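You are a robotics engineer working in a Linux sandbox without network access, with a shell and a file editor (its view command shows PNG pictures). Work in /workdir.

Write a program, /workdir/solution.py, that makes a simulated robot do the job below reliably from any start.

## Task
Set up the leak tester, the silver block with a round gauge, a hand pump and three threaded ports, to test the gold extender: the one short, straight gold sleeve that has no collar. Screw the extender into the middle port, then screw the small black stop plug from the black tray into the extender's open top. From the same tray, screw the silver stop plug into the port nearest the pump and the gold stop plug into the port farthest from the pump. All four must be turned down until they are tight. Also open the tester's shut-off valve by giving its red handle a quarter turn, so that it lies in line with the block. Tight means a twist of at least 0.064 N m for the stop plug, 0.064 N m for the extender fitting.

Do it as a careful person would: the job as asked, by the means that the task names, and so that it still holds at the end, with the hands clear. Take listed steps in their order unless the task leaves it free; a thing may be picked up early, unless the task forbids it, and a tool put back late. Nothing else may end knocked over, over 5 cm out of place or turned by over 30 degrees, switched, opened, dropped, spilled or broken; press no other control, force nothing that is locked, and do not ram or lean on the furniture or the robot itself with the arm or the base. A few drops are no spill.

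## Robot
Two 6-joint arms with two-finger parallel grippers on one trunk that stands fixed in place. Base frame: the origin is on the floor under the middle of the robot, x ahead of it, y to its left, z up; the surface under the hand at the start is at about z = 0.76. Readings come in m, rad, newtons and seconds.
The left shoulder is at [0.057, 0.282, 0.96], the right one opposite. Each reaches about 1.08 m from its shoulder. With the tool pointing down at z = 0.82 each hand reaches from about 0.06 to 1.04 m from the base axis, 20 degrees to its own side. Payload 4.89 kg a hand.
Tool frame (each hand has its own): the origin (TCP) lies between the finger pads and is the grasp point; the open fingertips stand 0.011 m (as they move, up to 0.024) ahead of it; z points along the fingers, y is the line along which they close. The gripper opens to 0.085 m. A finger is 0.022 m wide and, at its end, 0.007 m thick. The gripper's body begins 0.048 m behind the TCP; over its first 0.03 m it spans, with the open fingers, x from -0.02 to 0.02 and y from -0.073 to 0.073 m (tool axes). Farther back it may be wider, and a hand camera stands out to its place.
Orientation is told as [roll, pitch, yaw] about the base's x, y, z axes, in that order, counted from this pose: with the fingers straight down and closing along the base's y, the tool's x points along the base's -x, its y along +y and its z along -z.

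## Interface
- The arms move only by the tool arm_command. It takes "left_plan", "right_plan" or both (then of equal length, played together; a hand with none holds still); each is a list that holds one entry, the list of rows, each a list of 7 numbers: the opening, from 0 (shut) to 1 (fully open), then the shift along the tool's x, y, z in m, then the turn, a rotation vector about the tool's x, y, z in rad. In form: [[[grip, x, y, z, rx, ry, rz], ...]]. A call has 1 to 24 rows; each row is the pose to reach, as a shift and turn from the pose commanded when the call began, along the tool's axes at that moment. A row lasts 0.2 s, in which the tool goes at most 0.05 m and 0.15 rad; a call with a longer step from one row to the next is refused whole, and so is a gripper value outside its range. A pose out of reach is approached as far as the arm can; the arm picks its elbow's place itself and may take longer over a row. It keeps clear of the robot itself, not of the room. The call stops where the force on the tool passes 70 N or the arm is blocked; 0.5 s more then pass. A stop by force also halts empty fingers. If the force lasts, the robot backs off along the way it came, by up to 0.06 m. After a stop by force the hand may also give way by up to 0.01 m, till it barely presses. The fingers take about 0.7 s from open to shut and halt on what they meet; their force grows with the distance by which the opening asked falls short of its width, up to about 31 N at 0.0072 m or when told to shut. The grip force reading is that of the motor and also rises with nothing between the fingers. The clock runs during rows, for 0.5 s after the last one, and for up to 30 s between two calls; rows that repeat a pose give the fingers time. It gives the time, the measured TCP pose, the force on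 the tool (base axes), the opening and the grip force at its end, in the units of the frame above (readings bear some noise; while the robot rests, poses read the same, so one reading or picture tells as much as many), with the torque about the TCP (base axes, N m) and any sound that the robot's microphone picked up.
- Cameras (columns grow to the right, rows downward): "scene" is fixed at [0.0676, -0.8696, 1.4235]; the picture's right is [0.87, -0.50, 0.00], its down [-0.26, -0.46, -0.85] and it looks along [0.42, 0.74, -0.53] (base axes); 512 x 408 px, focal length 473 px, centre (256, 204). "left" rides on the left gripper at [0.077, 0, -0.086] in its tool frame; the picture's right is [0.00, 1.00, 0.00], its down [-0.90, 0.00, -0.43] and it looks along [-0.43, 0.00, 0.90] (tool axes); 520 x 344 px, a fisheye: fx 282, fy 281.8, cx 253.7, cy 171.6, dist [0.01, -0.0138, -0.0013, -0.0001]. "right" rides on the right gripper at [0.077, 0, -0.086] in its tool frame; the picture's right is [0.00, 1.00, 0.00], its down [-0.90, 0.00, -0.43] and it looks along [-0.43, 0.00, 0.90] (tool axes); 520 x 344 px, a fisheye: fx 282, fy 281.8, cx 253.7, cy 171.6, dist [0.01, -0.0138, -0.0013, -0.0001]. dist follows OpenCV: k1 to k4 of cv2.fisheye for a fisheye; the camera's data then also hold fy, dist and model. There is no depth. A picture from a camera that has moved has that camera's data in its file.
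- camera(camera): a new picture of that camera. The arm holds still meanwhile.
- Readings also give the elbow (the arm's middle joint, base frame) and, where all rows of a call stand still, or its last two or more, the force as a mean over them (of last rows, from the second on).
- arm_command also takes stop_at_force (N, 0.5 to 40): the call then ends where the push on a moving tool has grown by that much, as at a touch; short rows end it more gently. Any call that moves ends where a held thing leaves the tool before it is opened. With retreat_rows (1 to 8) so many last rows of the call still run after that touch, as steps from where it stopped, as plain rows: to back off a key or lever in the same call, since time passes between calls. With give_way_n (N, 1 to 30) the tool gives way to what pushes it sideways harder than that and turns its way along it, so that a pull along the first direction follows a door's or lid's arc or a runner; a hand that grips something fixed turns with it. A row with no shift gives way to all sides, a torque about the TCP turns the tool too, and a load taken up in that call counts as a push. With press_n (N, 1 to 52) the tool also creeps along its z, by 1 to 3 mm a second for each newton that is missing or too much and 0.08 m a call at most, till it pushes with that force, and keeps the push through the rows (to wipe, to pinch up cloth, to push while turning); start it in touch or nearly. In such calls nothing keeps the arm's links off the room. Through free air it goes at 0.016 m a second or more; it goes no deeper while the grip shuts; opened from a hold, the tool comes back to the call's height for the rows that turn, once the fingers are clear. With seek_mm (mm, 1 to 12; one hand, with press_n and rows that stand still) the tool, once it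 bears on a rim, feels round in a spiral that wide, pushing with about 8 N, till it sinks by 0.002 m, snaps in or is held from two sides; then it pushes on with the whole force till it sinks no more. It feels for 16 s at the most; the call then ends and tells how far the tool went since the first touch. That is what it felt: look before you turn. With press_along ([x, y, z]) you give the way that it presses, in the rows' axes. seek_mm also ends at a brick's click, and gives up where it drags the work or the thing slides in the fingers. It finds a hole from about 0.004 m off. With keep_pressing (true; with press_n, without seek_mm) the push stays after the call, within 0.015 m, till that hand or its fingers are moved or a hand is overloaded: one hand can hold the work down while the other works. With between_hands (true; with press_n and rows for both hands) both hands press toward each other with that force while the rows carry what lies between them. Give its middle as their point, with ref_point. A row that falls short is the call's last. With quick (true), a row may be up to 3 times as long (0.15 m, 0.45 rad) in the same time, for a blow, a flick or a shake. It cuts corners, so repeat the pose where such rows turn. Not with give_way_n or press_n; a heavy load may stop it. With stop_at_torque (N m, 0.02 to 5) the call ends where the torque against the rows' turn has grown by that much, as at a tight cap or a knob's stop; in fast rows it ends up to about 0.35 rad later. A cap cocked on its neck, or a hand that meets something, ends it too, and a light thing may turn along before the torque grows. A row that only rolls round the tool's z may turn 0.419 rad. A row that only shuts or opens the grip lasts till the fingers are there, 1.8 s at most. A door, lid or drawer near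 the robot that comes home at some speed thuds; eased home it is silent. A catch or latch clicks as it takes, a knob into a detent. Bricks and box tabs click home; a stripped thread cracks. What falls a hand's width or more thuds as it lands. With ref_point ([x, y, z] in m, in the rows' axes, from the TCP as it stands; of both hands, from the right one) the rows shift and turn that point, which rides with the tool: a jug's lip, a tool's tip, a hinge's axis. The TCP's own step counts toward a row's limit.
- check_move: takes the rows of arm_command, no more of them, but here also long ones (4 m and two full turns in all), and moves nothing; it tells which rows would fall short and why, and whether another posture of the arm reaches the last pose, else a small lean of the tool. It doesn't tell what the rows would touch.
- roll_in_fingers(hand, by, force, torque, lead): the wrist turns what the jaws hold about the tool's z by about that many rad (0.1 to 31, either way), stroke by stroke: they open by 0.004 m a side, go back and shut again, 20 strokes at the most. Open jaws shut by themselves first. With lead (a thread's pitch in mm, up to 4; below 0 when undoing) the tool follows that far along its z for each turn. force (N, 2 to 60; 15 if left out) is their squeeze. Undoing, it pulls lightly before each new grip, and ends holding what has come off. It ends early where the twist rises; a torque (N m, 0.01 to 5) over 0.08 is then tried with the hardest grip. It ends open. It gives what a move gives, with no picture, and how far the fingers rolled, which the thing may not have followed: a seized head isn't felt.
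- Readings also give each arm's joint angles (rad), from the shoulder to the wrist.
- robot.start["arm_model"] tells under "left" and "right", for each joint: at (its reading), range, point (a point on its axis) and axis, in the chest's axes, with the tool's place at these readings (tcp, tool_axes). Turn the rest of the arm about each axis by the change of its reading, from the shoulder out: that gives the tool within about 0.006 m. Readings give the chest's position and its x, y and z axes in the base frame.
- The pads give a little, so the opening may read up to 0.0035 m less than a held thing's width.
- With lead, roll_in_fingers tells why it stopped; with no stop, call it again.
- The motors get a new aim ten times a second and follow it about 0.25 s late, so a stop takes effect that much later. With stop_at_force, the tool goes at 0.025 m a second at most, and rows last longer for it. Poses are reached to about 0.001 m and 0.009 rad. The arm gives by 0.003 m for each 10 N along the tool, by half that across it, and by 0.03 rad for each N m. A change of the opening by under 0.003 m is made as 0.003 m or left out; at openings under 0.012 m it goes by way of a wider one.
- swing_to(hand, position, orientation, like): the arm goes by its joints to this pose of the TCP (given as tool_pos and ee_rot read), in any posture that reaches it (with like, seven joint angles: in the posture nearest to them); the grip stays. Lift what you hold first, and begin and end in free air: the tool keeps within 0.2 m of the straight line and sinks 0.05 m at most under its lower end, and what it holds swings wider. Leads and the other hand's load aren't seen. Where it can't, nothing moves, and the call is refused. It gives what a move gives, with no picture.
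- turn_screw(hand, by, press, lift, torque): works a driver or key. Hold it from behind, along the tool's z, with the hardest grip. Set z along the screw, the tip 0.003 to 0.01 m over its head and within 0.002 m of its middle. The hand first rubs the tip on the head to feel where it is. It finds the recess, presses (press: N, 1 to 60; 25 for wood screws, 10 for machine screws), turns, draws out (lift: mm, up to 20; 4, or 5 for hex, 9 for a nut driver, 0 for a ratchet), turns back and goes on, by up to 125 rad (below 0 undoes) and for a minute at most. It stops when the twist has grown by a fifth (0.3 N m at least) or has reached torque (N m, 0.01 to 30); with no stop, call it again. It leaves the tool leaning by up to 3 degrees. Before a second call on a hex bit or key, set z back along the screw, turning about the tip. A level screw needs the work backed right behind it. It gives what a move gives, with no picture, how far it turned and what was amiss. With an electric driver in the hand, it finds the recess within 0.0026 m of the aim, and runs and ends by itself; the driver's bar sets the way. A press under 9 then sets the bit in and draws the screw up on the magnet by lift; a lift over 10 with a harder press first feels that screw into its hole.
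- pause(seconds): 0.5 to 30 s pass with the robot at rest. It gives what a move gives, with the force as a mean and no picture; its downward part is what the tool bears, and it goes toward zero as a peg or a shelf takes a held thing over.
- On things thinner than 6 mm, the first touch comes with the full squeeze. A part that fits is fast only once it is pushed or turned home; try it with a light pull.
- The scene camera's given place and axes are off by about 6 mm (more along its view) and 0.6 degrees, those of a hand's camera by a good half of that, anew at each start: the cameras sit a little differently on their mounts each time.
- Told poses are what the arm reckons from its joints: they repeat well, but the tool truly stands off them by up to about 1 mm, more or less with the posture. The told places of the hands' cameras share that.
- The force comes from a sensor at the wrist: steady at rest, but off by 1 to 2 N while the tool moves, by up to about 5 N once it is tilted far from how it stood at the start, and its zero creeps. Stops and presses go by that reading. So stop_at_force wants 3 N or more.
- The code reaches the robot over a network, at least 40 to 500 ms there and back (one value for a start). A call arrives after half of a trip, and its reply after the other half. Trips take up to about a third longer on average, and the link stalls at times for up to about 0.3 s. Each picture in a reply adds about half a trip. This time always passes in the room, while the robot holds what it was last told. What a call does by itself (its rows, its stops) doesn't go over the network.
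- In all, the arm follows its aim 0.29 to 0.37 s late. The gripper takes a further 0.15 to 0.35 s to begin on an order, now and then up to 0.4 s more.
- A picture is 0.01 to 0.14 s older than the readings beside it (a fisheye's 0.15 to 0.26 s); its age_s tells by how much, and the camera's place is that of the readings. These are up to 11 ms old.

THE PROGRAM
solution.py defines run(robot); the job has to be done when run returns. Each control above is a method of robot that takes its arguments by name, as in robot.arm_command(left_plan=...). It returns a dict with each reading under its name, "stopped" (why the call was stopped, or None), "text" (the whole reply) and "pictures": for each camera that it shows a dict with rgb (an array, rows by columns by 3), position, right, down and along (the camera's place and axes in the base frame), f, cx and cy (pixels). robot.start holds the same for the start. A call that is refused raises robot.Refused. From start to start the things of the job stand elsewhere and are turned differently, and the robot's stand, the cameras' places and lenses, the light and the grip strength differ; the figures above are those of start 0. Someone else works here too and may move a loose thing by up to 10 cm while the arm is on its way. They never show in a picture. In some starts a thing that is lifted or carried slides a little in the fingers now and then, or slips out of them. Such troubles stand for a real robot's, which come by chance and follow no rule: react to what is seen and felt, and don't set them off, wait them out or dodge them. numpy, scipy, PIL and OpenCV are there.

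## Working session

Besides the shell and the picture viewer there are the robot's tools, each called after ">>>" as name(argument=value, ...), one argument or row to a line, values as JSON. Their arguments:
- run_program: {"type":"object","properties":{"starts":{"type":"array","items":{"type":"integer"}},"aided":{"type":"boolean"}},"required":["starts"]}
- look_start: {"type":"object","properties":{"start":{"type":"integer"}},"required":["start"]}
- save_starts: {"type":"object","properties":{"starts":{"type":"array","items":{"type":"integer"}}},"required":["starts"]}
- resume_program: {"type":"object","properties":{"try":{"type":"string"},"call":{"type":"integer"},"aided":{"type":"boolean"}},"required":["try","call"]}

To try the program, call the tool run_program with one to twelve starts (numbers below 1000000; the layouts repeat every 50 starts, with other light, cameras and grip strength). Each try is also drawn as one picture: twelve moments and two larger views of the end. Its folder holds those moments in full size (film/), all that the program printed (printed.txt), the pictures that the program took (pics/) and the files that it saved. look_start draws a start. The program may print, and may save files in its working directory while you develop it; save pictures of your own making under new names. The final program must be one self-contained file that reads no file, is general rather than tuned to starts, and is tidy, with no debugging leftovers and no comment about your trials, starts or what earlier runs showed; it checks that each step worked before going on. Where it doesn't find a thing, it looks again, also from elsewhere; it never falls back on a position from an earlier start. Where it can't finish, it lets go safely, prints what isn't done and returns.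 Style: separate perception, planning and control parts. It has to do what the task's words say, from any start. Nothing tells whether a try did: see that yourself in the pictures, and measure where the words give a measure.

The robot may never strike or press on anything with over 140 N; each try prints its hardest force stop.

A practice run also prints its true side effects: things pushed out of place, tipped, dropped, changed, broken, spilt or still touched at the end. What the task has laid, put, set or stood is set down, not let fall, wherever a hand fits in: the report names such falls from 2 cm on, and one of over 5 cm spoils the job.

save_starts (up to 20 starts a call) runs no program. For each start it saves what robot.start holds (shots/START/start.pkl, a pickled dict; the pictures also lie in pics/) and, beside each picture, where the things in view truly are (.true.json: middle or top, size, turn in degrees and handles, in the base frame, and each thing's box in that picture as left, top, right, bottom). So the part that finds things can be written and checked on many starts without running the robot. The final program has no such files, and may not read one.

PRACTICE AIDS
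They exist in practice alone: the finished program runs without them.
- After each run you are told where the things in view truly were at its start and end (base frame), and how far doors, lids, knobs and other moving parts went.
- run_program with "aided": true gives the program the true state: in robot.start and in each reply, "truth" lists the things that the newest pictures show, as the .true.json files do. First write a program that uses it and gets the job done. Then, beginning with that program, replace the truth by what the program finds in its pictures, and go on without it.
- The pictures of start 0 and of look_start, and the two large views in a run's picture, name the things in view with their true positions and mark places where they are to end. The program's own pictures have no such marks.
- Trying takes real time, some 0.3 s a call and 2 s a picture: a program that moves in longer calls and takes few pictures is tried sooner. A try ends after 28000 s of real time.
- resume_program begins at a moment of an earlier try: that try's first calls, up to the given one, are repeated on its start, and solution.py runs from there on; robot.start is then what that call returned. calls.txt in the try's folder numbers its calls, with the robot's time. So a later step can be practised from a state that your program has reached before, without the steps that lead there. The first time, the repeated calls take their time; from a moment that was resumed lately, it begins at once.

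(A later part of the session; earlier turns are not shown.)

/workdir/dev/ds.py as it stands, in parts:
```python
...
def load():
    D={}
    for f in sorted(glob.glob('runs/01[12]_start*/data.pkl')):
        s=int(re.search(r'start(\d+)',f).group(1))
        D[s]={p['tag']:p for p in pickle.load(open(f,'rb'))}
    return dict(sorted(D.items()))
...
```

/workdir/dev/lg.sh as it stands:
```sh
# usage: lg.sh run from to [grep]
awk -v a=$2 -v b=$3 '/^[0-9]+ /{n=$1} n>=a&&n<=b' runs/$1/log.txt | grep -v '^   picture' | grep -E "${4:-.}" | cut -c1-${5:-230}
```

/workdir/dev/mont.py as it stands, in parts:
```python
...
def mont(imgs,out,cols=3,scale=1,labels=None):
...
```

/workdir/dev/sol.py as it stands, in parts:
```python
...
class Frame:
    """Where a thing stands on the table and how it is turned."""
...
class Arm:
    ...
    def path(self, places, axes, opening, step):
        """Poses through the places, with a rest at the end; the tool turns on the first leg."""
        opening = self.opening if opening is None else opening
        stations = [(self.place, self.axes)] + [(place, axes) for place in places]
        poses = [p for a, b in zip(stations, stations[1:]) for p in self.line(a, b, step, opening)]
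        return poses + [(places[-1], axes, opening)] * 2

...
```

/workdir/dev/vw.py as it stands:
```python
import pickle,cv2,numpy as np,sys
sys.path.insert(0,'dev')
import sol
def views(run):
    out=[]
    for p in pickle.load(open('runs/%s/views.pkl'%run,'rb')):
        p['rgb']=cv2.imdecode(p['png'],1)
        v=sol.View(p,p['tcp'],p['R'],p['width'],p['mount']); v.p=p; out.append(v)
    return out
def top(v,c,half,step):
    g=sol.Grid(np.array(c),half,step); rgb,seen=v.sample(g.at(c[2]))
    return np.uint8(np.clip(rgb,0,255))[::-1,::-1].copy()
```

>>> run_program(
  starts=[2,3,4,5,7,8,10,12],
  aided=true,
)

```text
start 2: the program ran to its end; ended at 276 s after 148 calls; force stops 0; side effects: stop plug tipped; stop plug tipped; extender tipped; stop plug tipped; picture: runs/015_start2/film.png
truly, at the start (base frame, m): second test port middle [0.495, 0.155, 0.796], turned -90.0 degrees; extender fitting middle [0.516, -0.246, 0.77], turned -122.0 degrees; first test port middle [0.495, 0.201, 0.796], turned -90.0 degrees; third test port middle [0.495, 0.109, 0.796], turned -90.0 degrees; shut-off valve middle [0.533, 0.235, 0.809], turned to 90.0 degrees (shut 0.0, open 90.0); reservoir cap middle [0.73, 0.445, 0.946], turned -90.0 degrees; bottle cap middle [0.79, 0.33, 0.943], turned -80.0 degrees; flow wheel middle [0.725, 0.545, 0.814], turned to 0.0 degrees (shut 0.0, open 360.0); air pump plunger middle [0.533, 0.273, 0.92], slid to -0.0 (shut 0.0, open 0.05); radiator fan middle [0.802, 0.6, 0.85], turned to 0.0 degrees (shut 0.0, open 360.0); radiator middle [0.525, 0.444, 0.778], turned -87.0 degrees; fan switch middle [0.684, 0.718, 0.834], turned to -24.0 degrees (shut -24.0, open 24.0); cleaning cloth middle [0.584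, 0.603, 0.763], its own corners [[0.518, 0.669, 0.761], [0.518, 0.663, 0.763], [0.522, 0.664, 0.764], [0.525, 0.667, 0.766]], 26% lying open; bottle cap middle [0.77, 0.235, 0.943], turned -102.0 degrees; elbow fitting swivel middle [0.554, -0.152, 0.769], turned to -0.0 degrees (shut 0.0, open 360.0); elbow fitting middle [0.569, -0.152, 0.77], turned -45.0 degrees
truly, at the end (base frame, m): second test port middle [0.495, 0.155, 0.796], turned -90.0 degrees; extender fitting middle [0.45, 0.286, 0.768], turned -94.0 degrees; first test port middle [0.495, 0.201, 0.796], turned -90.0 degrees; third test port middle [0.495, 0.109, 0.796], turned -90.0 degrees; shut-off valve middle [0.533, 0.235, 0.809], turned to 90.0 degrees (shut 0.0, open 90.0); air pump plunger middle [0.533, 0.273, 0.92], slid to -0.0 (shut 0.0, open 0.05); pressure needle middle [0.528, 0.171, 0.834], turned to -0.0 degrees (shut 0.0, open 265.0); stop plug middle [0.45, 0.123, 0.768], turned -70.0 degrees; radiator middle [0.525, 0.444, 0.778], turned -87.0 degrees; vent button middle [0.54, 0.107, 0.792], slid to -0.0 (shut 0.0, open 0.003); funnel middle [0.655, 0.295, 0.822], turned -90.0 degrees; stop plug middle [0.338, 0.094, 0.769], turned 89.0 degrees; stop plug middle [0.367, 0.043, 0.773], turned -13.0 degrees; plug tray middle [0.35, 0.05, 0.767], turned -90.0 degrees; zip bag middle [0.517, -0.542, 0.766], turned -91.0 degrees; zip bag middle [0.538, -0.58, 0.765], turned -90.0 degrees
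truly, parts that move: shut-off valve turns from 0 (shut) to 90 (open) degrees: 90 at the start, 90 to 90 on the way, 90 at the end; flow wheel turns from 0 (shut) to 360 (open) degrees: 0 at the start, 0 to 0 on the way, 0 at the end; air pump plunger slides from 0 (shut) to 50 (open) mm: -0 at the start, -0 to -0 on the way, -0 at the end; radiator fan turns from 0 (shut) to 360 (open) degrees: 0 at the start, 0 to 0 on the way, 0 at the end; fan switch turns from -24 (shut) to 24 (open) degrees: -24 at the start, -24 to -24 on the way, -24 at the end; elbow fitting swivel turns from 0 (shut) to 360 (open) degrees: -0 at the start, -0 to -0 on the way, -0 at the end; vent button slides from 0 (shut) to 3 (open) mm: -0 at the start, -0 to -0 on the way, -0 at the end; pressure needle turns from 0 (shut) to 265 (open) degrees: -0 at the start, -0 to -0 on the way, -0 at the end
[45] silver stop plug plate 0.82 [-0.042 -0.025] 0.768 -65.0 60
[73] black stop plug tray 0.69 [-0.156 -0.06 ] 0.769 90.0 180
[101] gold stop plug tray 0.66 [-0.128 -0.111] 0.773 -13.0 90
[142] gold extender block 0.88 [-0.043  0.132] 0.768 -94.0 90

start 3: the program ran to its end; ended at 245 s after 149 calls; force stops 0; side effects: stop plug tipped; extender tipped; stop plug tipped; picture: runs/015_start3/film.png
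truly, at the start (base frame, m): second test port middle [0.495, 0.155, 0.796], turned -90.0 degrees; extender fitting middle [0.477, -0.27, 0.77], turned 36.0 degrees; first test port middle [0.495, 0.201, 0.796], turned -90.0 degrees; third test port middle [0.495, 0.109, 0.796], turned -90.0 degrees; shut-off valve middle [0.533, 0.235, 0.809], turned to 90.0 degrees (shut 0.0, open 90.0); reservoir cap middle [0.73, 0.445, 0.946], turned -90.0 degrees; bottle cap middle [0.79, 0.33, 0.943], turned -80.0 degrees; air pump plunger middle [0.533, 0.273, 0.92], slid to -0.0 (shut 0.0, open 0.05); flow wheel middle [0.725, 0.545, 0.814], turned to 0.0 degrees (shut 0.0, open 360.0); radiator fan middle [0.802, 0.6, 0.85], turned to 0.0 degrees (shut 0.0, open 360.0); radiator middle [0.525, 0.445, 0.778], turned -87.0 degrees; bottle cap middle [0.77, 0.235, 0.943], turned -102.0 degrees; cleaning cloth middle [0.584, 0.603, 0.763], its own corners [[0.518, 0.669, 0.761], [0.517, 0.663, 0.763], [0.521, 0.664, 0.764], [0.525, 0.668, 0.766]], 26% lying open; coolant bottle middle [0.79, 0.33, 0.854], turned -80.0 degrees; fan switch middle [0.684, 0.718, 0.834], turned to -24.0 degrees (shut -24.0, open 24.0); funnel middle [0.655, 0.295, 0.822], turned -90.0 degrees
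truly, at the end (base frame, m): second test port middle [0.495, 0.155, 0.796], turned -90.0 degrees; extender fitting middle [0.367, 0.139, 0.769], turned 116.0 degrees; first test port middle [0.495, 0.201, 0.796], turned -90.0 degrees; third test port middle [0.495, 0.109, 0.796], turned -90.0 degrees; shut-off valve middle [0.533, 0.235, 0.809], turned to 90.0 degrees (shut 0.0, open 90.0); stop plug middle [0.428, 0.171, 0.765], turned -31.0 degrees; stop plug middle [0.453, 0.181, 0.768], turned 51.0 degrees; plug tray middle [0.35, 0.05, 0.767], turned -90.0 degrees; pressure needle middle [0.528, 0.171, 0.834], turned to -0.0 degrees (shut 0.0, open 265.0); stop plug middle [0.439, 0.272, 0.765], turned -42.0 degrees; vent button middle [0.54, 0.107, 0.792], slid to -0.0 (shut 0.0, open 0.003); air pump plunger middle [0.533, 0.273, 0.92], slid to -0.0 (shut 0.0, open 0.05); poly bag middle [0.531, -0.068, 0.769], turned -90.0 degrees; zip bag middle [0.517, -0.542, 0.766], turned -91.0 degrees; poly bag middle [0.583, -0.073, 0.772], turned -90.0 degrees; zip bag middle [0.538, -0.58, 0.765], turned -90.0 degrees
truly, parts that move: shut-off valve turns from 0 (shut) to 90 (open) degrees: 90 at the start, 90 to 90 on the way, 90 at the end; air pump plunger slides from 0 (shut) to 50 (open) mm: -0 at the start, -0 to -0 on the way, -0 at the end; flow wheel turns from 0 (shut) to 360 (open) degrees: 0 at the start, 0 to 0 on the way, 0 at the end; radiator fan turns from 0 (shut) to 360 (open) degrees: 0 at the start, 0 to 0 on the way, 0 at the end; fan switch turns from -24 (shut) to 24 (open) degrees: -24 at the start, -24 to -24 on the way, -24 at the end; vent button slides from 0 (shut) to 3 (open) mm: -0 at the start, -0 to -0 on the way, -0 at the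 end; pressure needle turns from 0 (shut) to 265 (open) degrees: -0 at the start, -0 to -0 on the way, -0 at the end; elbow fitting swivel turns from 0 (shut) to 360 (open) degrees: -0 at the start, -0 to -0 on the way, -0 at the end
[45] silver stop plug lane 0.46 [-0.067  0.016] 0.765 -31.0 180
[73] black stop plug lane 0.46 [-0.056  0.117] 0.765 -42.0 180
[101] gold stop plug plate 0.64 [-0.042  0.026] 0.768 51.0 36
[143] gold extender block 0.78 [-0.128 -0.016] 0.769 116.0 90

start 4: the program ran to its end; ended at 240 s after 148 calls; force stops 0; side effects: stop plug tipped; extender tipped; stop plug tipped; stop plug on the floor; picture: runs/015_start4/film.png
truly, at the start (base frame, m): second test port middle [0.545, 0.205, 0.796], turned -90.0 degrees; extender fitting middle [0.517, -0.12, 0.77], turned 50.0 degrees; first test port middle [0.545, 0.251, 0.796], turned -90.0 degrees; third test port middle [0.545, 0.159, 0.796], turned -90.0 degrees; shut-off valve middle [0.583, 0.285, 0.809], turned to 90.0 degrees (shut 0.0, open 90.0); air pump plunger middle [0.583, 0.323, 0.92], slid to -0.0 (shut 0.0, open 0.05); poly bag middle [0.581, -0.018, 0.769], turned -90.0 degrees; stop plug middle [0.397, 0.061, 0.769], turned -37.0 degrees; poly bag middle [0.569, -0.068, 0.77], turned -90.0 degrees; elbow fitting swivel middle [0.566, -0.104, 0.769], turned to -0.0 degrees (shut 0.0, open 360.0); poly bag middle [0.633, -0.023, 0.772], turned -90.0 degrees; elbow fitting middle [0.581, -0.106, 0.769], turned -90.0 degrees; elbow fitting swivel middle [0.566, -0.124, 0.769], turned to -0.0 degrees (shut 0.0, open 360.0); plug tray middle [0.4, 0.1, 0.767], turned -90.0 degrees; poly bag middle [0.619, -0.064, 0.772], turned -91.0 degrees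; elbow fitting middle [0.581, -0.125, 0.769], turned -90.0 degrees
truly, at the end (base frame, m): second test port middle [0.545, 0.205, 0.796], turned -90.0 degrees; extender fitting middle [0.443, 0.267, 0.77], turned 129.0 degrees; first test port middle [0.545, 0.251, 0.796], turned -90.0 degrees; third test port middle [0.545, 0.159, 0.796], turned -90.0 degrees; shut-off valve middle [0.583, 0.285, 0.809], turned to 90.0 degrees (shut 0.0, open 90.0); stop plug middle [0.484, 0.277, 0.765], turned -141.0 degrees; stop plug middle [0.449, 0.183, 0.765], turned -178.0 degrees; pressure needle middle [0.578, 0.221, 0.834], turned to -0.0 degrees (shut 0.0, open 265.0); air pump plunger middle [0.583, 0.323, 0.92], slid to -0.0 (shut 0.0, open 0.05); vent button middle [0.59, 0.157, 0.792], slid to -0.0 (shut 0.0, open 0.003); plug tray middle [0.4, 0.1, 0.767], turned -90.0 degrees; radiator middle [0.575, 0.494, 0.778], turned -87.0 degrees; funnel middle [0.705, 0.345, 0.822], turned -90.0 degrees; zip bag middle [0.567, -0.492, 0.766], turned -91.0 degrees; zip bag middle [0.588, -0.53, 0.765], turned -90.0 degrees; poly bag middle [0.581, -0.018, 0.769], turned -90.0 degrees
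truly, parts that move: shut-off valve turns from 0 (shut) to 90 (open) degrees: 90 at the start, 90 to 90 on the way, 90 at the end; air pump plunger slides from 0 (shut) to 50 (open) mm: -0 at the start, -0 to -0 on the way, -0 at the end; elbow fitting swivel turns from 0 (shut) to 360 (open) degrees: -0 at the start, -0 to -0 on the way, -0 at the end; elbow fitting swivel turns from 0 (shut) to 360 (open) degrees: -0 at the start, -0 to -0 on the way, -0 at the end; vent button slides from 0 (shut) to 3 (open) mm: -0 at the start, -0 to -0 on the way, -0 at the end; pressure needle turns from 0 (shut) to 265 (open) degrees: -0 at the start, -0 to -0 on the way, -0 at the end; elbow fitting swivel turns from 0 (shut) to 360 (open) degrees: -0 at the start, -0 to -0 on the way, -0 at the end; used elbow fitting swivel turns from 0 (shut) to 360 (open) degrees: -0 at the start, -0 to -0 on the way, -0 at the end
[45] silver stop plug lane 0.71 [-0.06   0.073] 0.765 -141.0 0
[73] black stop plug block 0.52 [-0.06   0.073] 0.765 -141.0 0
[101] gold stop plug lane 0.8 [-0.096 -0.021] 0.765 -178.0 180
[142] gold extender lane 0.9 [-0.101  0.063] 0.77 129.0 180

start 5: the program ran to its end; ended at 266 s after 161 calls; force stops 0; side effects: extender tipped; stop plug tipped; picture: runs/015_start5/film.png
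truly, at the start (base frame, m): second test port middle [0.545, 0.105, 0.796], turned -90.0 degrees; extender fitting middle [0.509, -0.532, 0.77], turned -68.0 degrees; first test port middle [0.545, 0.151, 0.796], turned -90.0 degrees; third test port middle [0.545, 0.059, 0.796], turned -90.0 degrees; shut-off valve middle [0.583, 0.185, 0.809], turned to 90.0 degrees (shut 0.0, open 90.0); air pump plunger middle [0.583, 0.223, 0.92], slid to -0.0 (shut 0.0, open 0.05); reservoir cap middle [0.78, 0.395, 0.946], turned -90.0 degrees; bottle cap middle [0.84, 0.28, 0.943], turned -80.0 degrees; bottle cap middle [0.82, 0.185, 0.943], turned -102.0 degrees; elbow fitting swivel middle [0.566, -0.204, 0.769], turned to -0.0 degrees (shut 0.0, open 360.0); poly bag middle [0.569, -0.168, 0.77], turned -90.0 degrees; elbow fitting middle [0.581, -0.205, 0.769], turned -90.0 degrees; elbow fitting swivel middle [0.566, -0.224, 0.769], turned to -0.0 degrees (shut 0.0, open 360.0); poly bag middle [0.581, -0.118, 0.769], turned -90.0 degrees; elbow fitting middle [0.581, -0.225, 0.769], turned -90.0 degrees; poly bag middle [0.633, -0.123, 0.772], turned -90.0 degrees
truly, at the end (base frame, m): second test port middle [0.545, 0.105, 0.796], turned -90.0 degrees; extender fitting middle [0.412, 0.139, 0.769], turned -98.0 degrees; first test port middle [0.545, 0.151, 0.796], turned -90.0 degrees; third test port middle [0.545, 0.059, 0.796], turned -90.0 degrees; shut-off valve middle [0.583, 0.185, 0.809], turned to 90.0 degrees (shut 0.0, open 90.0); stop plug middle [0.424, 0.1, 0.765], turned 81.0 degrees; stop plug middle [0.453, 0.103, 0.769], turned -71.0 degrees; stop plug middle [0.471, 0.103, 0.765], turned -52.0 degrees; plug tray middle [0.4, 0.0, 0.767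], turned -90.0 degrees; air pump plunger middle [0.583, 0.223, 0.92], slid to -0.0 (shut 0.0, open 0.05); vent button middle [0.59, 0.057, 0.792], slid to -0.0 (shut 0.0, open 0.003); radiator middle [0.575, 0.395, 0.778], turned -87.0 degrees; funnel middle [0.705, 0.245, 0.822], turned -90.0 degrees; poly bag middle [0.581, -0.118, 0.769], turned -90.0 degrees; fitting collar middle [0.553, -0.493, 0.776], turned -90.0 degrees; zip bag middle [0.567, -0.592, 0.766], turned -91.0 degrees
truly, parts that move: shut-off valve turns from 0 (shut) to 90 (open) degrees: 90 at the start, 90 to 90 on the way, 90 at the end; air pump plunger slides from 0 (shut) to 50 (open) mm: -0 at the start, -0 to -0 on the way, -0 at the end; elbow fitting swivel turns from 0 (shut) to 360 (open) degrees: -0 at the start, -0 to -0 on the way, -0 at the end; elbow fitting swivel turns from 0 (shut) to 360 (open) degrees: -0 at the start, -0 to -0 on the way, -0 at the end; vent button slides from 0 (shut) to 3 (open) mm: -0 at the start, -0 to -0 on the way, -0 at the end; pressure needle turns from 0 (shut) to 265 (open) degrees: -0 at the start, -0 to -0 on the way, -0 at the end; elbow fitting swivel turns from 0 (shut) to 360 (open) degrees: -0 at the start, -0 to -0 on the way, -0 at the end; used elbow fitting swivel turns from 0 (shut) to 360 (open) degrees: -0 at the start, -0 to -0 on the way, -0 at the end
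[45] silver stop plug lane 0.72 [-0.073 -0.002] 0.765 -51.0 0
[73] black stop plug lane 0.85 [-0.091 -0.002] 0.769 -71.0 90
[101] gold stop plug block 0.42 [-0.12  -0.004] 0.765 81.0 0
[155] gold extender plate 0.49 [-0.132  0.035] 0.769 -98.0 90

start 7: the program ran to its end; ended at 281 s after 159 calls; force stops 0; side effects: stop plug tipped; extender tipped; stop plug tipped; picture: runs/015_start7/film.png
truly, at the start (base frame, m): second test port middle [0.495, 0.205, 0.796], turned -90.0 degrees; extender fitting middle [0.483, -0.275, 0.77], turned -13.0 degrees; first test port middle [0.495, 0.251, 0.796], turned -90.0 degrees; third test port middle [0.495, 0.159, 0.796], turned -90.0 degrees; shut-off valve middle [0.533, 0.285, 0.809], turned to 90.0 degrees (shut 0.0, open 90.0); air pump plunger middle [0.533, 0.323, 0.92], slid to -0.0 (shut 0.0, open 0.05); reservoir cap middle [0.73, 0.495, 0.946], turned -90.0 degrees; bottle cap middle [0.79, 0.38, 0.943], turned -80.0 degrees; bottle cap middle [0.77, 0.285, 0.943], turned -102.0 degrees; funnel middle [0.655, 0.345, 0.822], turned -90.0 degrees; radiator middle [0.525, 0.494, 0.778], turned -87.0 degrees; coolant bottle middle [0.79, 0.38, 0.854], turned -80.0 degrees; distilled water bottle middle [0.77, 0.285, 0.854], turned -102.0 degrees; flow wheel middle [0.725, 0.595, 0.814], turned to 0.0 degrees (shut 0.0, open 360.0); poly bag middle [0.531, -0.018, 0.769], turned -90.0 degrees; poly bag middle [0.583, -0.023, 0.772], turned -90.0 degrees
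truly, at the end (base frame, m): second test port middle [0.495, 0.205, 0.796], turned -90.0 degrees; extender fitting middle [0.36, 0.188, 0.769], turned -71.0 degrees; first test port middle [0.495, 0.251, 0.796], turned -90.0 degrees; third test port middle [0.495, 0.159, 0.796], turned -90.0 degrees; shut-off valve middle [0.533, 0.285, 0.809], turned to 90.0 degrees (shut 0.0, open 90.0); stop plug middle [0.374, 0.106, 0.769], turned -76.0 degrees; stop plug middle [0.453, 0.211, 0.769], turned 138.0 degrees; plug tray middle [0.35, 0.1, 0.767], turned -90.0 degrees; stop plug middle [0.373, 0.071, 0.772], turned 0.0 degrees; pressure needle middle [0.528, 0.221, 0.834], turned to -0.0 degrees (shut 0.0, open 265.0); vent button middle [0.54, 0.157, 0.792], slid to -0.0 (shut 0.0, open 0.003); air pump plunger middle [0.533, 0.323, 0.92], slid to -0.0 (shut 0.0, open 0.05); poly bag middle [0.531, -0.018, 0.769], turned -90.0 degrees; poly bag middle [0.583, -0.023, 0.772], turned -90.0 degrees; zip bag middle [0.538, -0.53, 0.765], turned -90.0 degrees; zip bag middle [0.517, -0.492, 0.766], turned -91.0 degrees
truly, parts that move: shut-off valve turns from 0 (shut) to 90 (open) degrees: 90 at the start, 90 to 90 on the way, 90 at the end; air pump plunger slides from 0 (shut) to 50 (open) mm: -0 at the start, -0 to -0 on the way, -0 at the end; flow wheel turns from 0 (shut) to 360 (open) degrees: 0 at the start, 0 to 0 on the way, 0 at the end; vent button slides from 0 (shut) to 3 (open) mm: -0 at the start, -0 to -0 on the way, -0 at the end; pressure needle turns from 0 (shut) to 265 (open) degrees: -0 at the start, -0 to -0 on the way, -0 at the end; elbow fitting swivel turns from 0 (shut) to 360 (open) degrees: -0 at the start, -0 to -0 on the way, -0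 at the end; elbow fitting swivel turns from 0 (shut) to 360 (open) degrees: -0 at the start, -0 to -0 on the way, -0 at the end; elbow fitting swivel turns from 0 (shut) to 360 (open) degrees: -0 at the start, -0 to -0 on the way, -0 at the end
[45] silver stop plug tray 0.49 [-0.121 -0.098] 0.769 -76.0 0
[73] black stop plug tray 0.74 [-0.122 -0.133] 0.772 0.0 55
[91] Trouble: the fingers met something beside the gold stop plug.
[111] gold stop plug lane 0.75 [-0.041  0.008] 0.769 137.0 90
[153] gold extender block 0.77 [-0.134 -0.016] 0.769 -71.0 90

start 8: the program ran to its end; ended at 301 s after 150 calls; force stops 0; side effects: stop plug tipped; stop plug tipped; extender tipped; stop plug tipped; picture: runs/015_start8/film.png
truly, at the start (base frame, m): second test port middle [0.495, 0.155, 0.796], turned -90.0 degrees; extender fitting middle [0.453, -0.142, 0.77], turned -44.0 degrees; first test port middle [0.495, 0.201, 0.796], turned -90.0 degrees; third test port middle [0.495, 0.109, 0.796], turned -90.0 degrees; shut-off valve middle [0.533, 0.235, 0.809], turned to 90.0 degrees (shut 0.0, open 90.0); air pump plunger middle [0.533, 0.273, 0.92], slid to -0.0 (shut 0.0, open 0.05); reservoir cap middle [0.73, 0.445, 0.946], turned -90.0 degrees; bottle cap middle [0.77, 0.235, 0.943], turned -102.0 degrees; bottle cap middle [0.79, 0.33, 0.943], turned -80.0 degrees; funnel middle [0.655, 0.295, 0.822], turned -90.0 degrees; poly bag middle [0.53, -0.068, 0.769], turned -90.0 degrees; poly bag middle [0.583, -0.073, 0.772], turned -90.0 degrees; poly bag middle [0.519, -0.118, 0.77], turned -90.0 degrees; vent button middle [0.54, 0.107, 0.792], slid to -0.0 (shut 0.0, open 0.003); poly bag middle [0.569, -0.114, 0.772], turned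 -91.0 degrees; elbow fitting swivel middle [0.516, -0.154, 0.769], turned to -0.0 degrees (shut 0.0, open 360.0)
truly, at the end (base frame, m): second test port middle [0.495, 0.155, 0.796], turned -90.0 degrees; extender fitting middle [0.43, 0.179, 0.769], turned 52.0 degrees; first test port middle [0.495, 0.201, 0.796], turned -90.0 degrees; third test port middle [0.495, 0.109, 0.796], turned -90.0 degrees; shut-off valve middle [0.533, 0.235, 0.809], turned to 90.0 degrees (shut 0.0, open 90.0); pressure needle middle [0.528, 0.171, 0.834], turned to -0.0 degrees (shut 0.0, open 265.0); stop plug middle [0.391, 0.175, 0.768], turned -78.0 degrees; stop plug middle [0.444, 0.209, 0.765], turned -78.0 degrees; air pump plunger middle [0.533, 0.273, 0.92], slid to -0.0 (shut 0.0, open 0.05); vent button middle [0.54, 0.107, 0.792], slid to -0.0 (shut 0.0, open 0.003); plug tray middle [0.349, 0.05, 0.767], turned -90.0 degrees; stop plug middle [0.332, 0.046, 0.772], turned 168.0 degrees; funnel middle [0.655, 0.295, 0.822], turned -90.0 degrees; poly bag middle [0.53, -0.068, 0.769], turned -90.0 degrees; radiator middle [0.525, 0.444, 0.778], turned -87.0 degrees; zip bag middle [0.517, -0.542, 0.766], turned -91.0 degrees
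truly, parts that move: shut-off valve turns from 0 (shut) to 90 (open) degrees: 90 at the start, 90 to 90 on the way, 90 at the end; air pump plunger slides from 0 (shut) to 50 (open) mm: -0 at the start, -0 to -0 on the way, -0 at the end; vent button slides from 0 (shut) to 3 (open) mm: -0 at the start, -0 to -0 on the way, -0 at the end; elbow fitting swivel turns from 0 (shut) to 360 (open) degrees: -0 at the start, -0 to -0 on the way, -0 at the end; pressure needle turns from 0 (shut) to 265 (open) degrees: -0 at the start, -0 to -0 on the way, -0 at the end; elbow fitting swivel turns from 0 (shut) to 360 (open) degrees: -0 at the start, -0 to -0 on the way, -0 at the end; elbow fitting swivel turns from 0 (shut) to 360 (open) degrees: -0 at the start, -0 to -0 on the way, -0 at the end; used elbow fitting swivel turns from 0 (shut) to 360 (open) degrees: -0 at the start, -0 to -0 on the way, -0 at the end
[45] silver stop plug plate 0.75 [-0.055  0.05 ] 0.765 -79.0 180
[73] black stop plug lane 0.66 [-0.098  0.031] 0.768 -36.0 55
[103] gold stop plug tray 0.54 [-0.163 -0.108] 0.772 168.0 55
[144] gold extender lane 0.76 [-0.065  0.025] 0.769 52.0 90

start 10: the program ran to its end; ended at 269 s after 148 calls; force stops 0; side effects: stop plug tipped; extender tipped; stop plug tipped; picture: runs/015_start10/film.png
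truly, at the start (base frame, m): second test port middle [0.495, 0.105, 0.796], turned -90.0 degrees; extender fitting middle [0.458, -0.266, 0.77], turned 49.0 degrees; first test port middle [0.495, 0.151, 0.796], turned -90.0 degrees; third test port middle [0.495, 0.059, 0.796], turned -90.0 degrees; shut-off valve middle [0.533, 0.185, 0.809], turned to 90.0 degrees (shut 0.0, open 90.0); reservoir cap middle [0.73, 0.395, 0.946], turned -90.0 degrees; bottle cap middle [0.79, 0.28, 0.943], turned -80.0 degrees; air pump plunger middle [0.533, 0.223, 0.92], slid to -0.0 (shut 0.0, open 0.05); bottle cap middle [0.77, 0.185, 0.943], turned -102.0 degrees; coolant bottle middle [0.79, 0.28, 0.854], turned -80.0 degrees; fitting collar middle [0.63, -0.218, 0.77], turned 179.0 degrees; compression elbow fitting middle [0.628, -0.206, 0.769], turned 179.0 degrees; compression elbow fitting swivel middle [0.613, -0.201, 0.769], turned to 0.0 degrees (shut 0.0, open 360.0); compression elbow fitting middle [0.628, -0.238, 0.769], turned 179.0 degrees; compression elbow fitting swivel middle [0.613, -0.233, 0.769], turned to 0.0 degrees (shut 0.0, open 360.0); fitting collar middle [0.63, -0.25, 0.77], turned 179.0 degrees
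truly, at the end (base frame, m): second test port middle [0.495, 0.105, 0.796], turned -90.0 degrees; extender fitting middle [0.418, -0.025, 0.769], turned 112.0 degrees; first test port middle [0.495, 0.151, 0.796], turned -90.0 degrees; third test port middle [0.495, 0.059, 0.796], turned -90.0 degrees; shut-off valve middle [0.533, 0.185, 0.809], turned to 90.0 degrees (shut 0.0, open 90.0); stop plug middle [0.369, 0.031, 0.769], turned -32.0 degrees; plug tray middle [0.35, 0.0, 0.767], turned -90.0 degrees; stop plug middle [0.35, 0.032, 0.772], turned 84.0 degrees; vent button middle [0.54, 0.057, 0.792], slid to -0.0 (shut 0.0, open 0.003); poly bag middle [0.53, -0.118, 0.769], turned -90.0 degrees; pressure needle middle [0.528, 0.121, 0.834], turned to -0.0 degrees (shut 0.0, open 265.0); stop plug middle [0.452, 0.135, 0.768], turned -34.0 degrees; poly bag middle [0.519, -0.168, 0.77], turned -90.0 degrees; poly bag middle [0.583, -0.123, 0.772], turned -90.0 degrees; elbow fitting swivel middle [0.516, -0.204, 0.769], turned to -0.0 degrees (shut 0.0, open 360.0); poly bag middle [0.569, -0.164, 0.772], turned -91.0 degrees
truly, parts that move: shut-off valve turns from 0 (shut) to 90 (open) degrees: 90 at the start, 90 to 90 on the way, 90 at the end; air pump plunger slides from 0 (shut) to 50 (open) mm: -0 at the start, -0 to -0 on the way, -0 at the end; compression elbow fitting swivel turns from 0 (shut) to 360 (open) degrees: 0 at the start, 0 to 0 on the way, 0 at the end; compression elbow fitting swivel turns from 0 (shut) to 360 (open) degrees: 0 at the start, 0 to 0 on the way, 0 at the end; vent button slides from 0 (shut) to 3 (open) mm: -0 at the start, -0 to -0 on the way, -0 at the end; pressure needle turns from 0 (shut) to 265 (open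) degrees: -0 at the start, -0 to -0 on the way, -0 at the end; elbow fitting swivel turns from 0 (shut) to 360 (open) degrees: -0 at the start, -0 to -0 on the way, -0 at the end; elbow fitting swivel turns from 0 (shut) to 360 (open) degrees: -0 at the start, -0 to -0 on the way, -0 at the end
[45] silver stop plug tray 0.42 [-0.126 -0.074] 0.769 -32.0 0
[73] black stop plug plate 0.88 [-0.042  0.03 ] 0.768 -34.0 55
[101] gold stop plug tray 0.6 [-0.145 -0.072] 0.772 84.0 55
[142] gold extender plate 0.4 [-0.077 -0.13 ] 0.769 112.0 90

start 12: the program ran to its end; ended at 233 s after 137 calls; force stops 0; side effects: stop plug tipped; stop plug tipped; extender tipped; stop plug tipped; extender is still touched; picture: runs/015_start12/film.png
truly, at the start (base frame, m): second test port middle [0.495, 0.105, 0.796], turned -90.0 degrees; extender fitting middle [0.464, -0.301, 0.77], turned -127.0 degrees; first test port middle [0.495, 0.151, 0.796], turned -90.0 degrees; third test port middle [0.495, 0.059, 0.796], turned -90.0 degrees; shut-off valve middle [0.533, 0.185, 0.809], turned to 90.0 degrees (shut 0.0, open 90.0); reservoir cap middle [0.73, 0.395, 0.946], turned -90.0 degrees; bottle cap middle [0.79, 0.28, 0.943], turned -80.0 degrees; air pump plunger middle [0.533, 0.223, 0.92], slid to -0.0 (shut 0.0, open 0.05); bottle cap middle [0.77, 0.185, 0.943], turned -102.0 degrees; coolant bottle middle [0.79, 0.28, 0.854], turned -80.0 degrees; flow wheel middle [0.725, 0.495, 0.814], turned to 0.0 degrees (shut 0.0, open 360.0); funnel middle [0.655, 0.245, 0.822], turned -90.0 degrees; radiator middle [0.525, 0.394, 0.778], turned -87.0 degrees; elbow fitting middle [0.569, -0.202, 0.77], turned -45.0 degrees; elbow fitting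 middle [0.569, -0.221, 0.77], turned -67.0 degrees; elbow fitting swivel middle [0.554, -0.202, 0.769], turned to -0.0 degrees (shut 0.0, open 360.0)
truly, at the end (base frame, m): second test port middle [0.495, 0.105, 0.796], turned -90.0 degrees; extender fitting middle [0.423, 0.184, 0.813], turned -151.0 degrees; first test port middle [0.495, 0.151, 0.796], turned -90.0 degrees; third test port middle [0.495, 0.059, 0.796], turned -90.0 degrees; shut-off valve middle [0.533, 0.185, 0.809], turned to 90.0 degrees (shut 0.0, open 90.0); stop plug middle [0.41, 0.114, 0.768], turned 106.0 degrees; stop plug middle [0.416, 0.097, 0.768], turned -48.0 degrees; stop plug middle [0.379, 0.072, 0.769], turned -165.0 degrees; air pump plunger middle [0.533, 0.223, 0.92], slid to -0.0 (shut 0.0, open 0.05); vent button middle [0.54, 0.057, 0.792], slid to -0.0 (shut 0.0, open 0.003); plug tray middle [0.35, 0.0, 0.767], turned -90.0 degrees; radiator middle [0.525, 0.394, 0.778], turned -87.0 degrees; funnel middle [0.655, 0.245, 0.822], turned -90.0 degrees; fitting collar middle [0.503, -0.493, 0.776], turned -90.0 degrees; zip bag middle [0.517, -0.592, 0.766], turned -91.0 degrees; barbed fitting middle [0.503, -0.493, 0.771], turned -90.0 degrees
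truly, parts that move: shut-off valve turns from 0 (shut) to 90 (open) degrees: 90 at the start, 90 to 90 on the way, 90 at the end; air pump plunger slides from 0 (shut) to 50 (open) mm: -0 at the start, -0 to -0 on the way, -0 at the end; flow wheel turns from 0 (shut) to 360 (open) degrees: 0 at the start, 0 to 0 on the way, 0 at the end; elbow fitting swivel turns from 0 (shut) to 360 (open) degrees: -0 at the start, -0 to -0 on the way, -0 at the end; pressure needle turns from 0 (shut) to 265 (open) degrees: -0 at the start, -0 to -0 on the way, -0 at the end; vent button slides from 0 (shut) to 3 (open) mm: -0 at the start, -0 to -0 on the way, -0 at the end; elbow fitting swivel turns from 0 (shut) to 360 (open) degrees: -0 at the start, -0 to -0 on the way, -0 at the end; elbow fitting swivel turns from 0 (shut) to 360 (open) degrees: -0 at the start, -0 to -0 on the way, -0 at the end
[45] silver stop plug lane 0.56 [-0.079 -0.007] 0.768 -47.0 55
[73] black stop plug plate 0.57 [-0.116 -0.032] 0.769 -165.0 90
[101] gold stop plug lane 0.46 [-0.084  0.01 ] 0.768 106.0 55
[137] skip gold extender the left arm fell short of a pose
```

```bash
cd /workdir && cat >> dev/vw.py <<'E'
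import glob
def strays(pre='015'):
    out=[]
    for f in sorted(glob.glob('runs/%s*/recs.pkl'%pre)):
        run=f.split('/')[1]; V=views(run)
        for r in pickle.load(open(f,'rb')):
            if run=='015_start4' and 'black' in r['part']: continue
            r['run']=run; r['V']=[V[i] for i in r['views']]; r['b']=V[r['before']]; r['a']=V[r['after']]
            r['P']=[p for p in (sol.EXTENDER,sol.BLACK_PLUG,sol.SILVER_PLUG,sol.GOLD_PLUG) if p.name==r['part']][0]
            r['c']=np.array(r['truth']['centre']); r['tilt']=r['truth']['tilt']; r['yaw']=r['truth']['yaw']
            r['tester']=sol.Frame(**r['tester']); r['tray']=sol.Frame(**r['tray'])
            out.append(r)
    return sorted(out,key=lambda r:(r['part'],r['tilt']))
E
python3 - <<'E'
import sys; sys.path.insert(0,'dev')
from vw import *; from mont import mont
S=strays(); ims=[];lab=[]
for i,r in enumerate(S):
    for v in r['V']:
        im=top(v,r['c'],.02,.0003); ims.append(np.uint8(255*(im/255.)**.65)); lab.append('%d %s t%d y%d'%(i,r['part'][:6],r['tilt'],r['yaw']) if v is r['V'][0] else '')
mont(ims,'v/m.png',12,1,lab)
E
sh dev/lg.sh 015_start12 134 138 . 330; sh dev/lg.sh 015_start7 78 104 'probe|plan_grasp|find_plugs|pinpoint' 250
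```

```text
134 L move<travel<carry t228.6 p[0.423,0.1841,0.8336] r[-0.002,0.0,0.004] F[-0.7,0.1,-0.6] Tz-0.01 w0.0168 f41.0  T('exte',0.423,0.184,0.81,-127.0,0)
135 L move<travel<carry t229.5 p[0.423,0.184,0.8336] r[-0.002,0.0,0.004] F[-1.0,0.0,-0.8] Tz-0.02 w0.0168 f41.0 
136 L move t231.7 p[0.4106,0.1926,0.8315] r[-0.019,-0.679,-0.525] F[-1.0,-1.1,1.8] Tz0.12 w0.0168 f40.7 left hand out of reach,approached as far as the arm can: row 7 (row 7: the arm would meet the robot's body; short by 0.001 m and 0.07 rad) T('exte',0.423,0.185,0.813,-151.0,39)
137 L move t232.6 p[0.4105,0.1922,0.8313] r[-0.021,-0.677,-0.524] F[-1.3,-0.7,2.3] Tz0.11 w0.0168 f40.2 left hand out of reach,approached as far as the arm can: row 1 (row 1: the arm would meet the robot's body; short by 0.0 m and 0.07 rad) T('exte',0.423,0.184,0.813,-151.0,39)
## skip gold extender the left arm fell short of a pose
   find_plugs -> {'silver stop plug': [0.373, 0.1053, 0.775], 'gold stop plug': [0.3465, 0.0608, 0.775], 'black stop plug': [0.3705, 0.0743, 0.775]} (0.1s)
   plan_grasp -> [0.0, 0.003] (0.0s)
   plan_grasp -> [0.0, 0.003] (0.0s)
   pinpoint -> [0.3457, 0.0611, 0.775] (0.0s)
90 L probe<grasp<pick t149.8 p[0.3458,0.0606,0.792] r[0.0,0.005,-0.003] F[0.5,-0.1,0.4] Tz-0.01 w0.0243 f0.1 stopped in row 10 (left hand): the force on the tool changed by as much as was asked; the commanded pose now lies on the row's line,as far al
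   find_plugs -> {'silver stop plug': [0.373, 0.1053, 0.775], 'gold stop plug': [0.346, 0.0608, 0.775], 'black stop plug': [0.3705, 0.0743, 0.775]} (0.1s)
   plan_grasp -> [0.0, 0.003] (0.0s)
   plan_grasp -> [1.0996, 0.0034] (0.0s)
   pinpoint -> [0.3462, 0.0606, 0.775] (0.0s)
100 L probe<grasp<pick t167.2 p[0.3462,0.0604,0.7908] r[0.005,0.0,1.096] F[0.1,0.1,-0.1] Tz0.02 w0.0237 f0.0 
```

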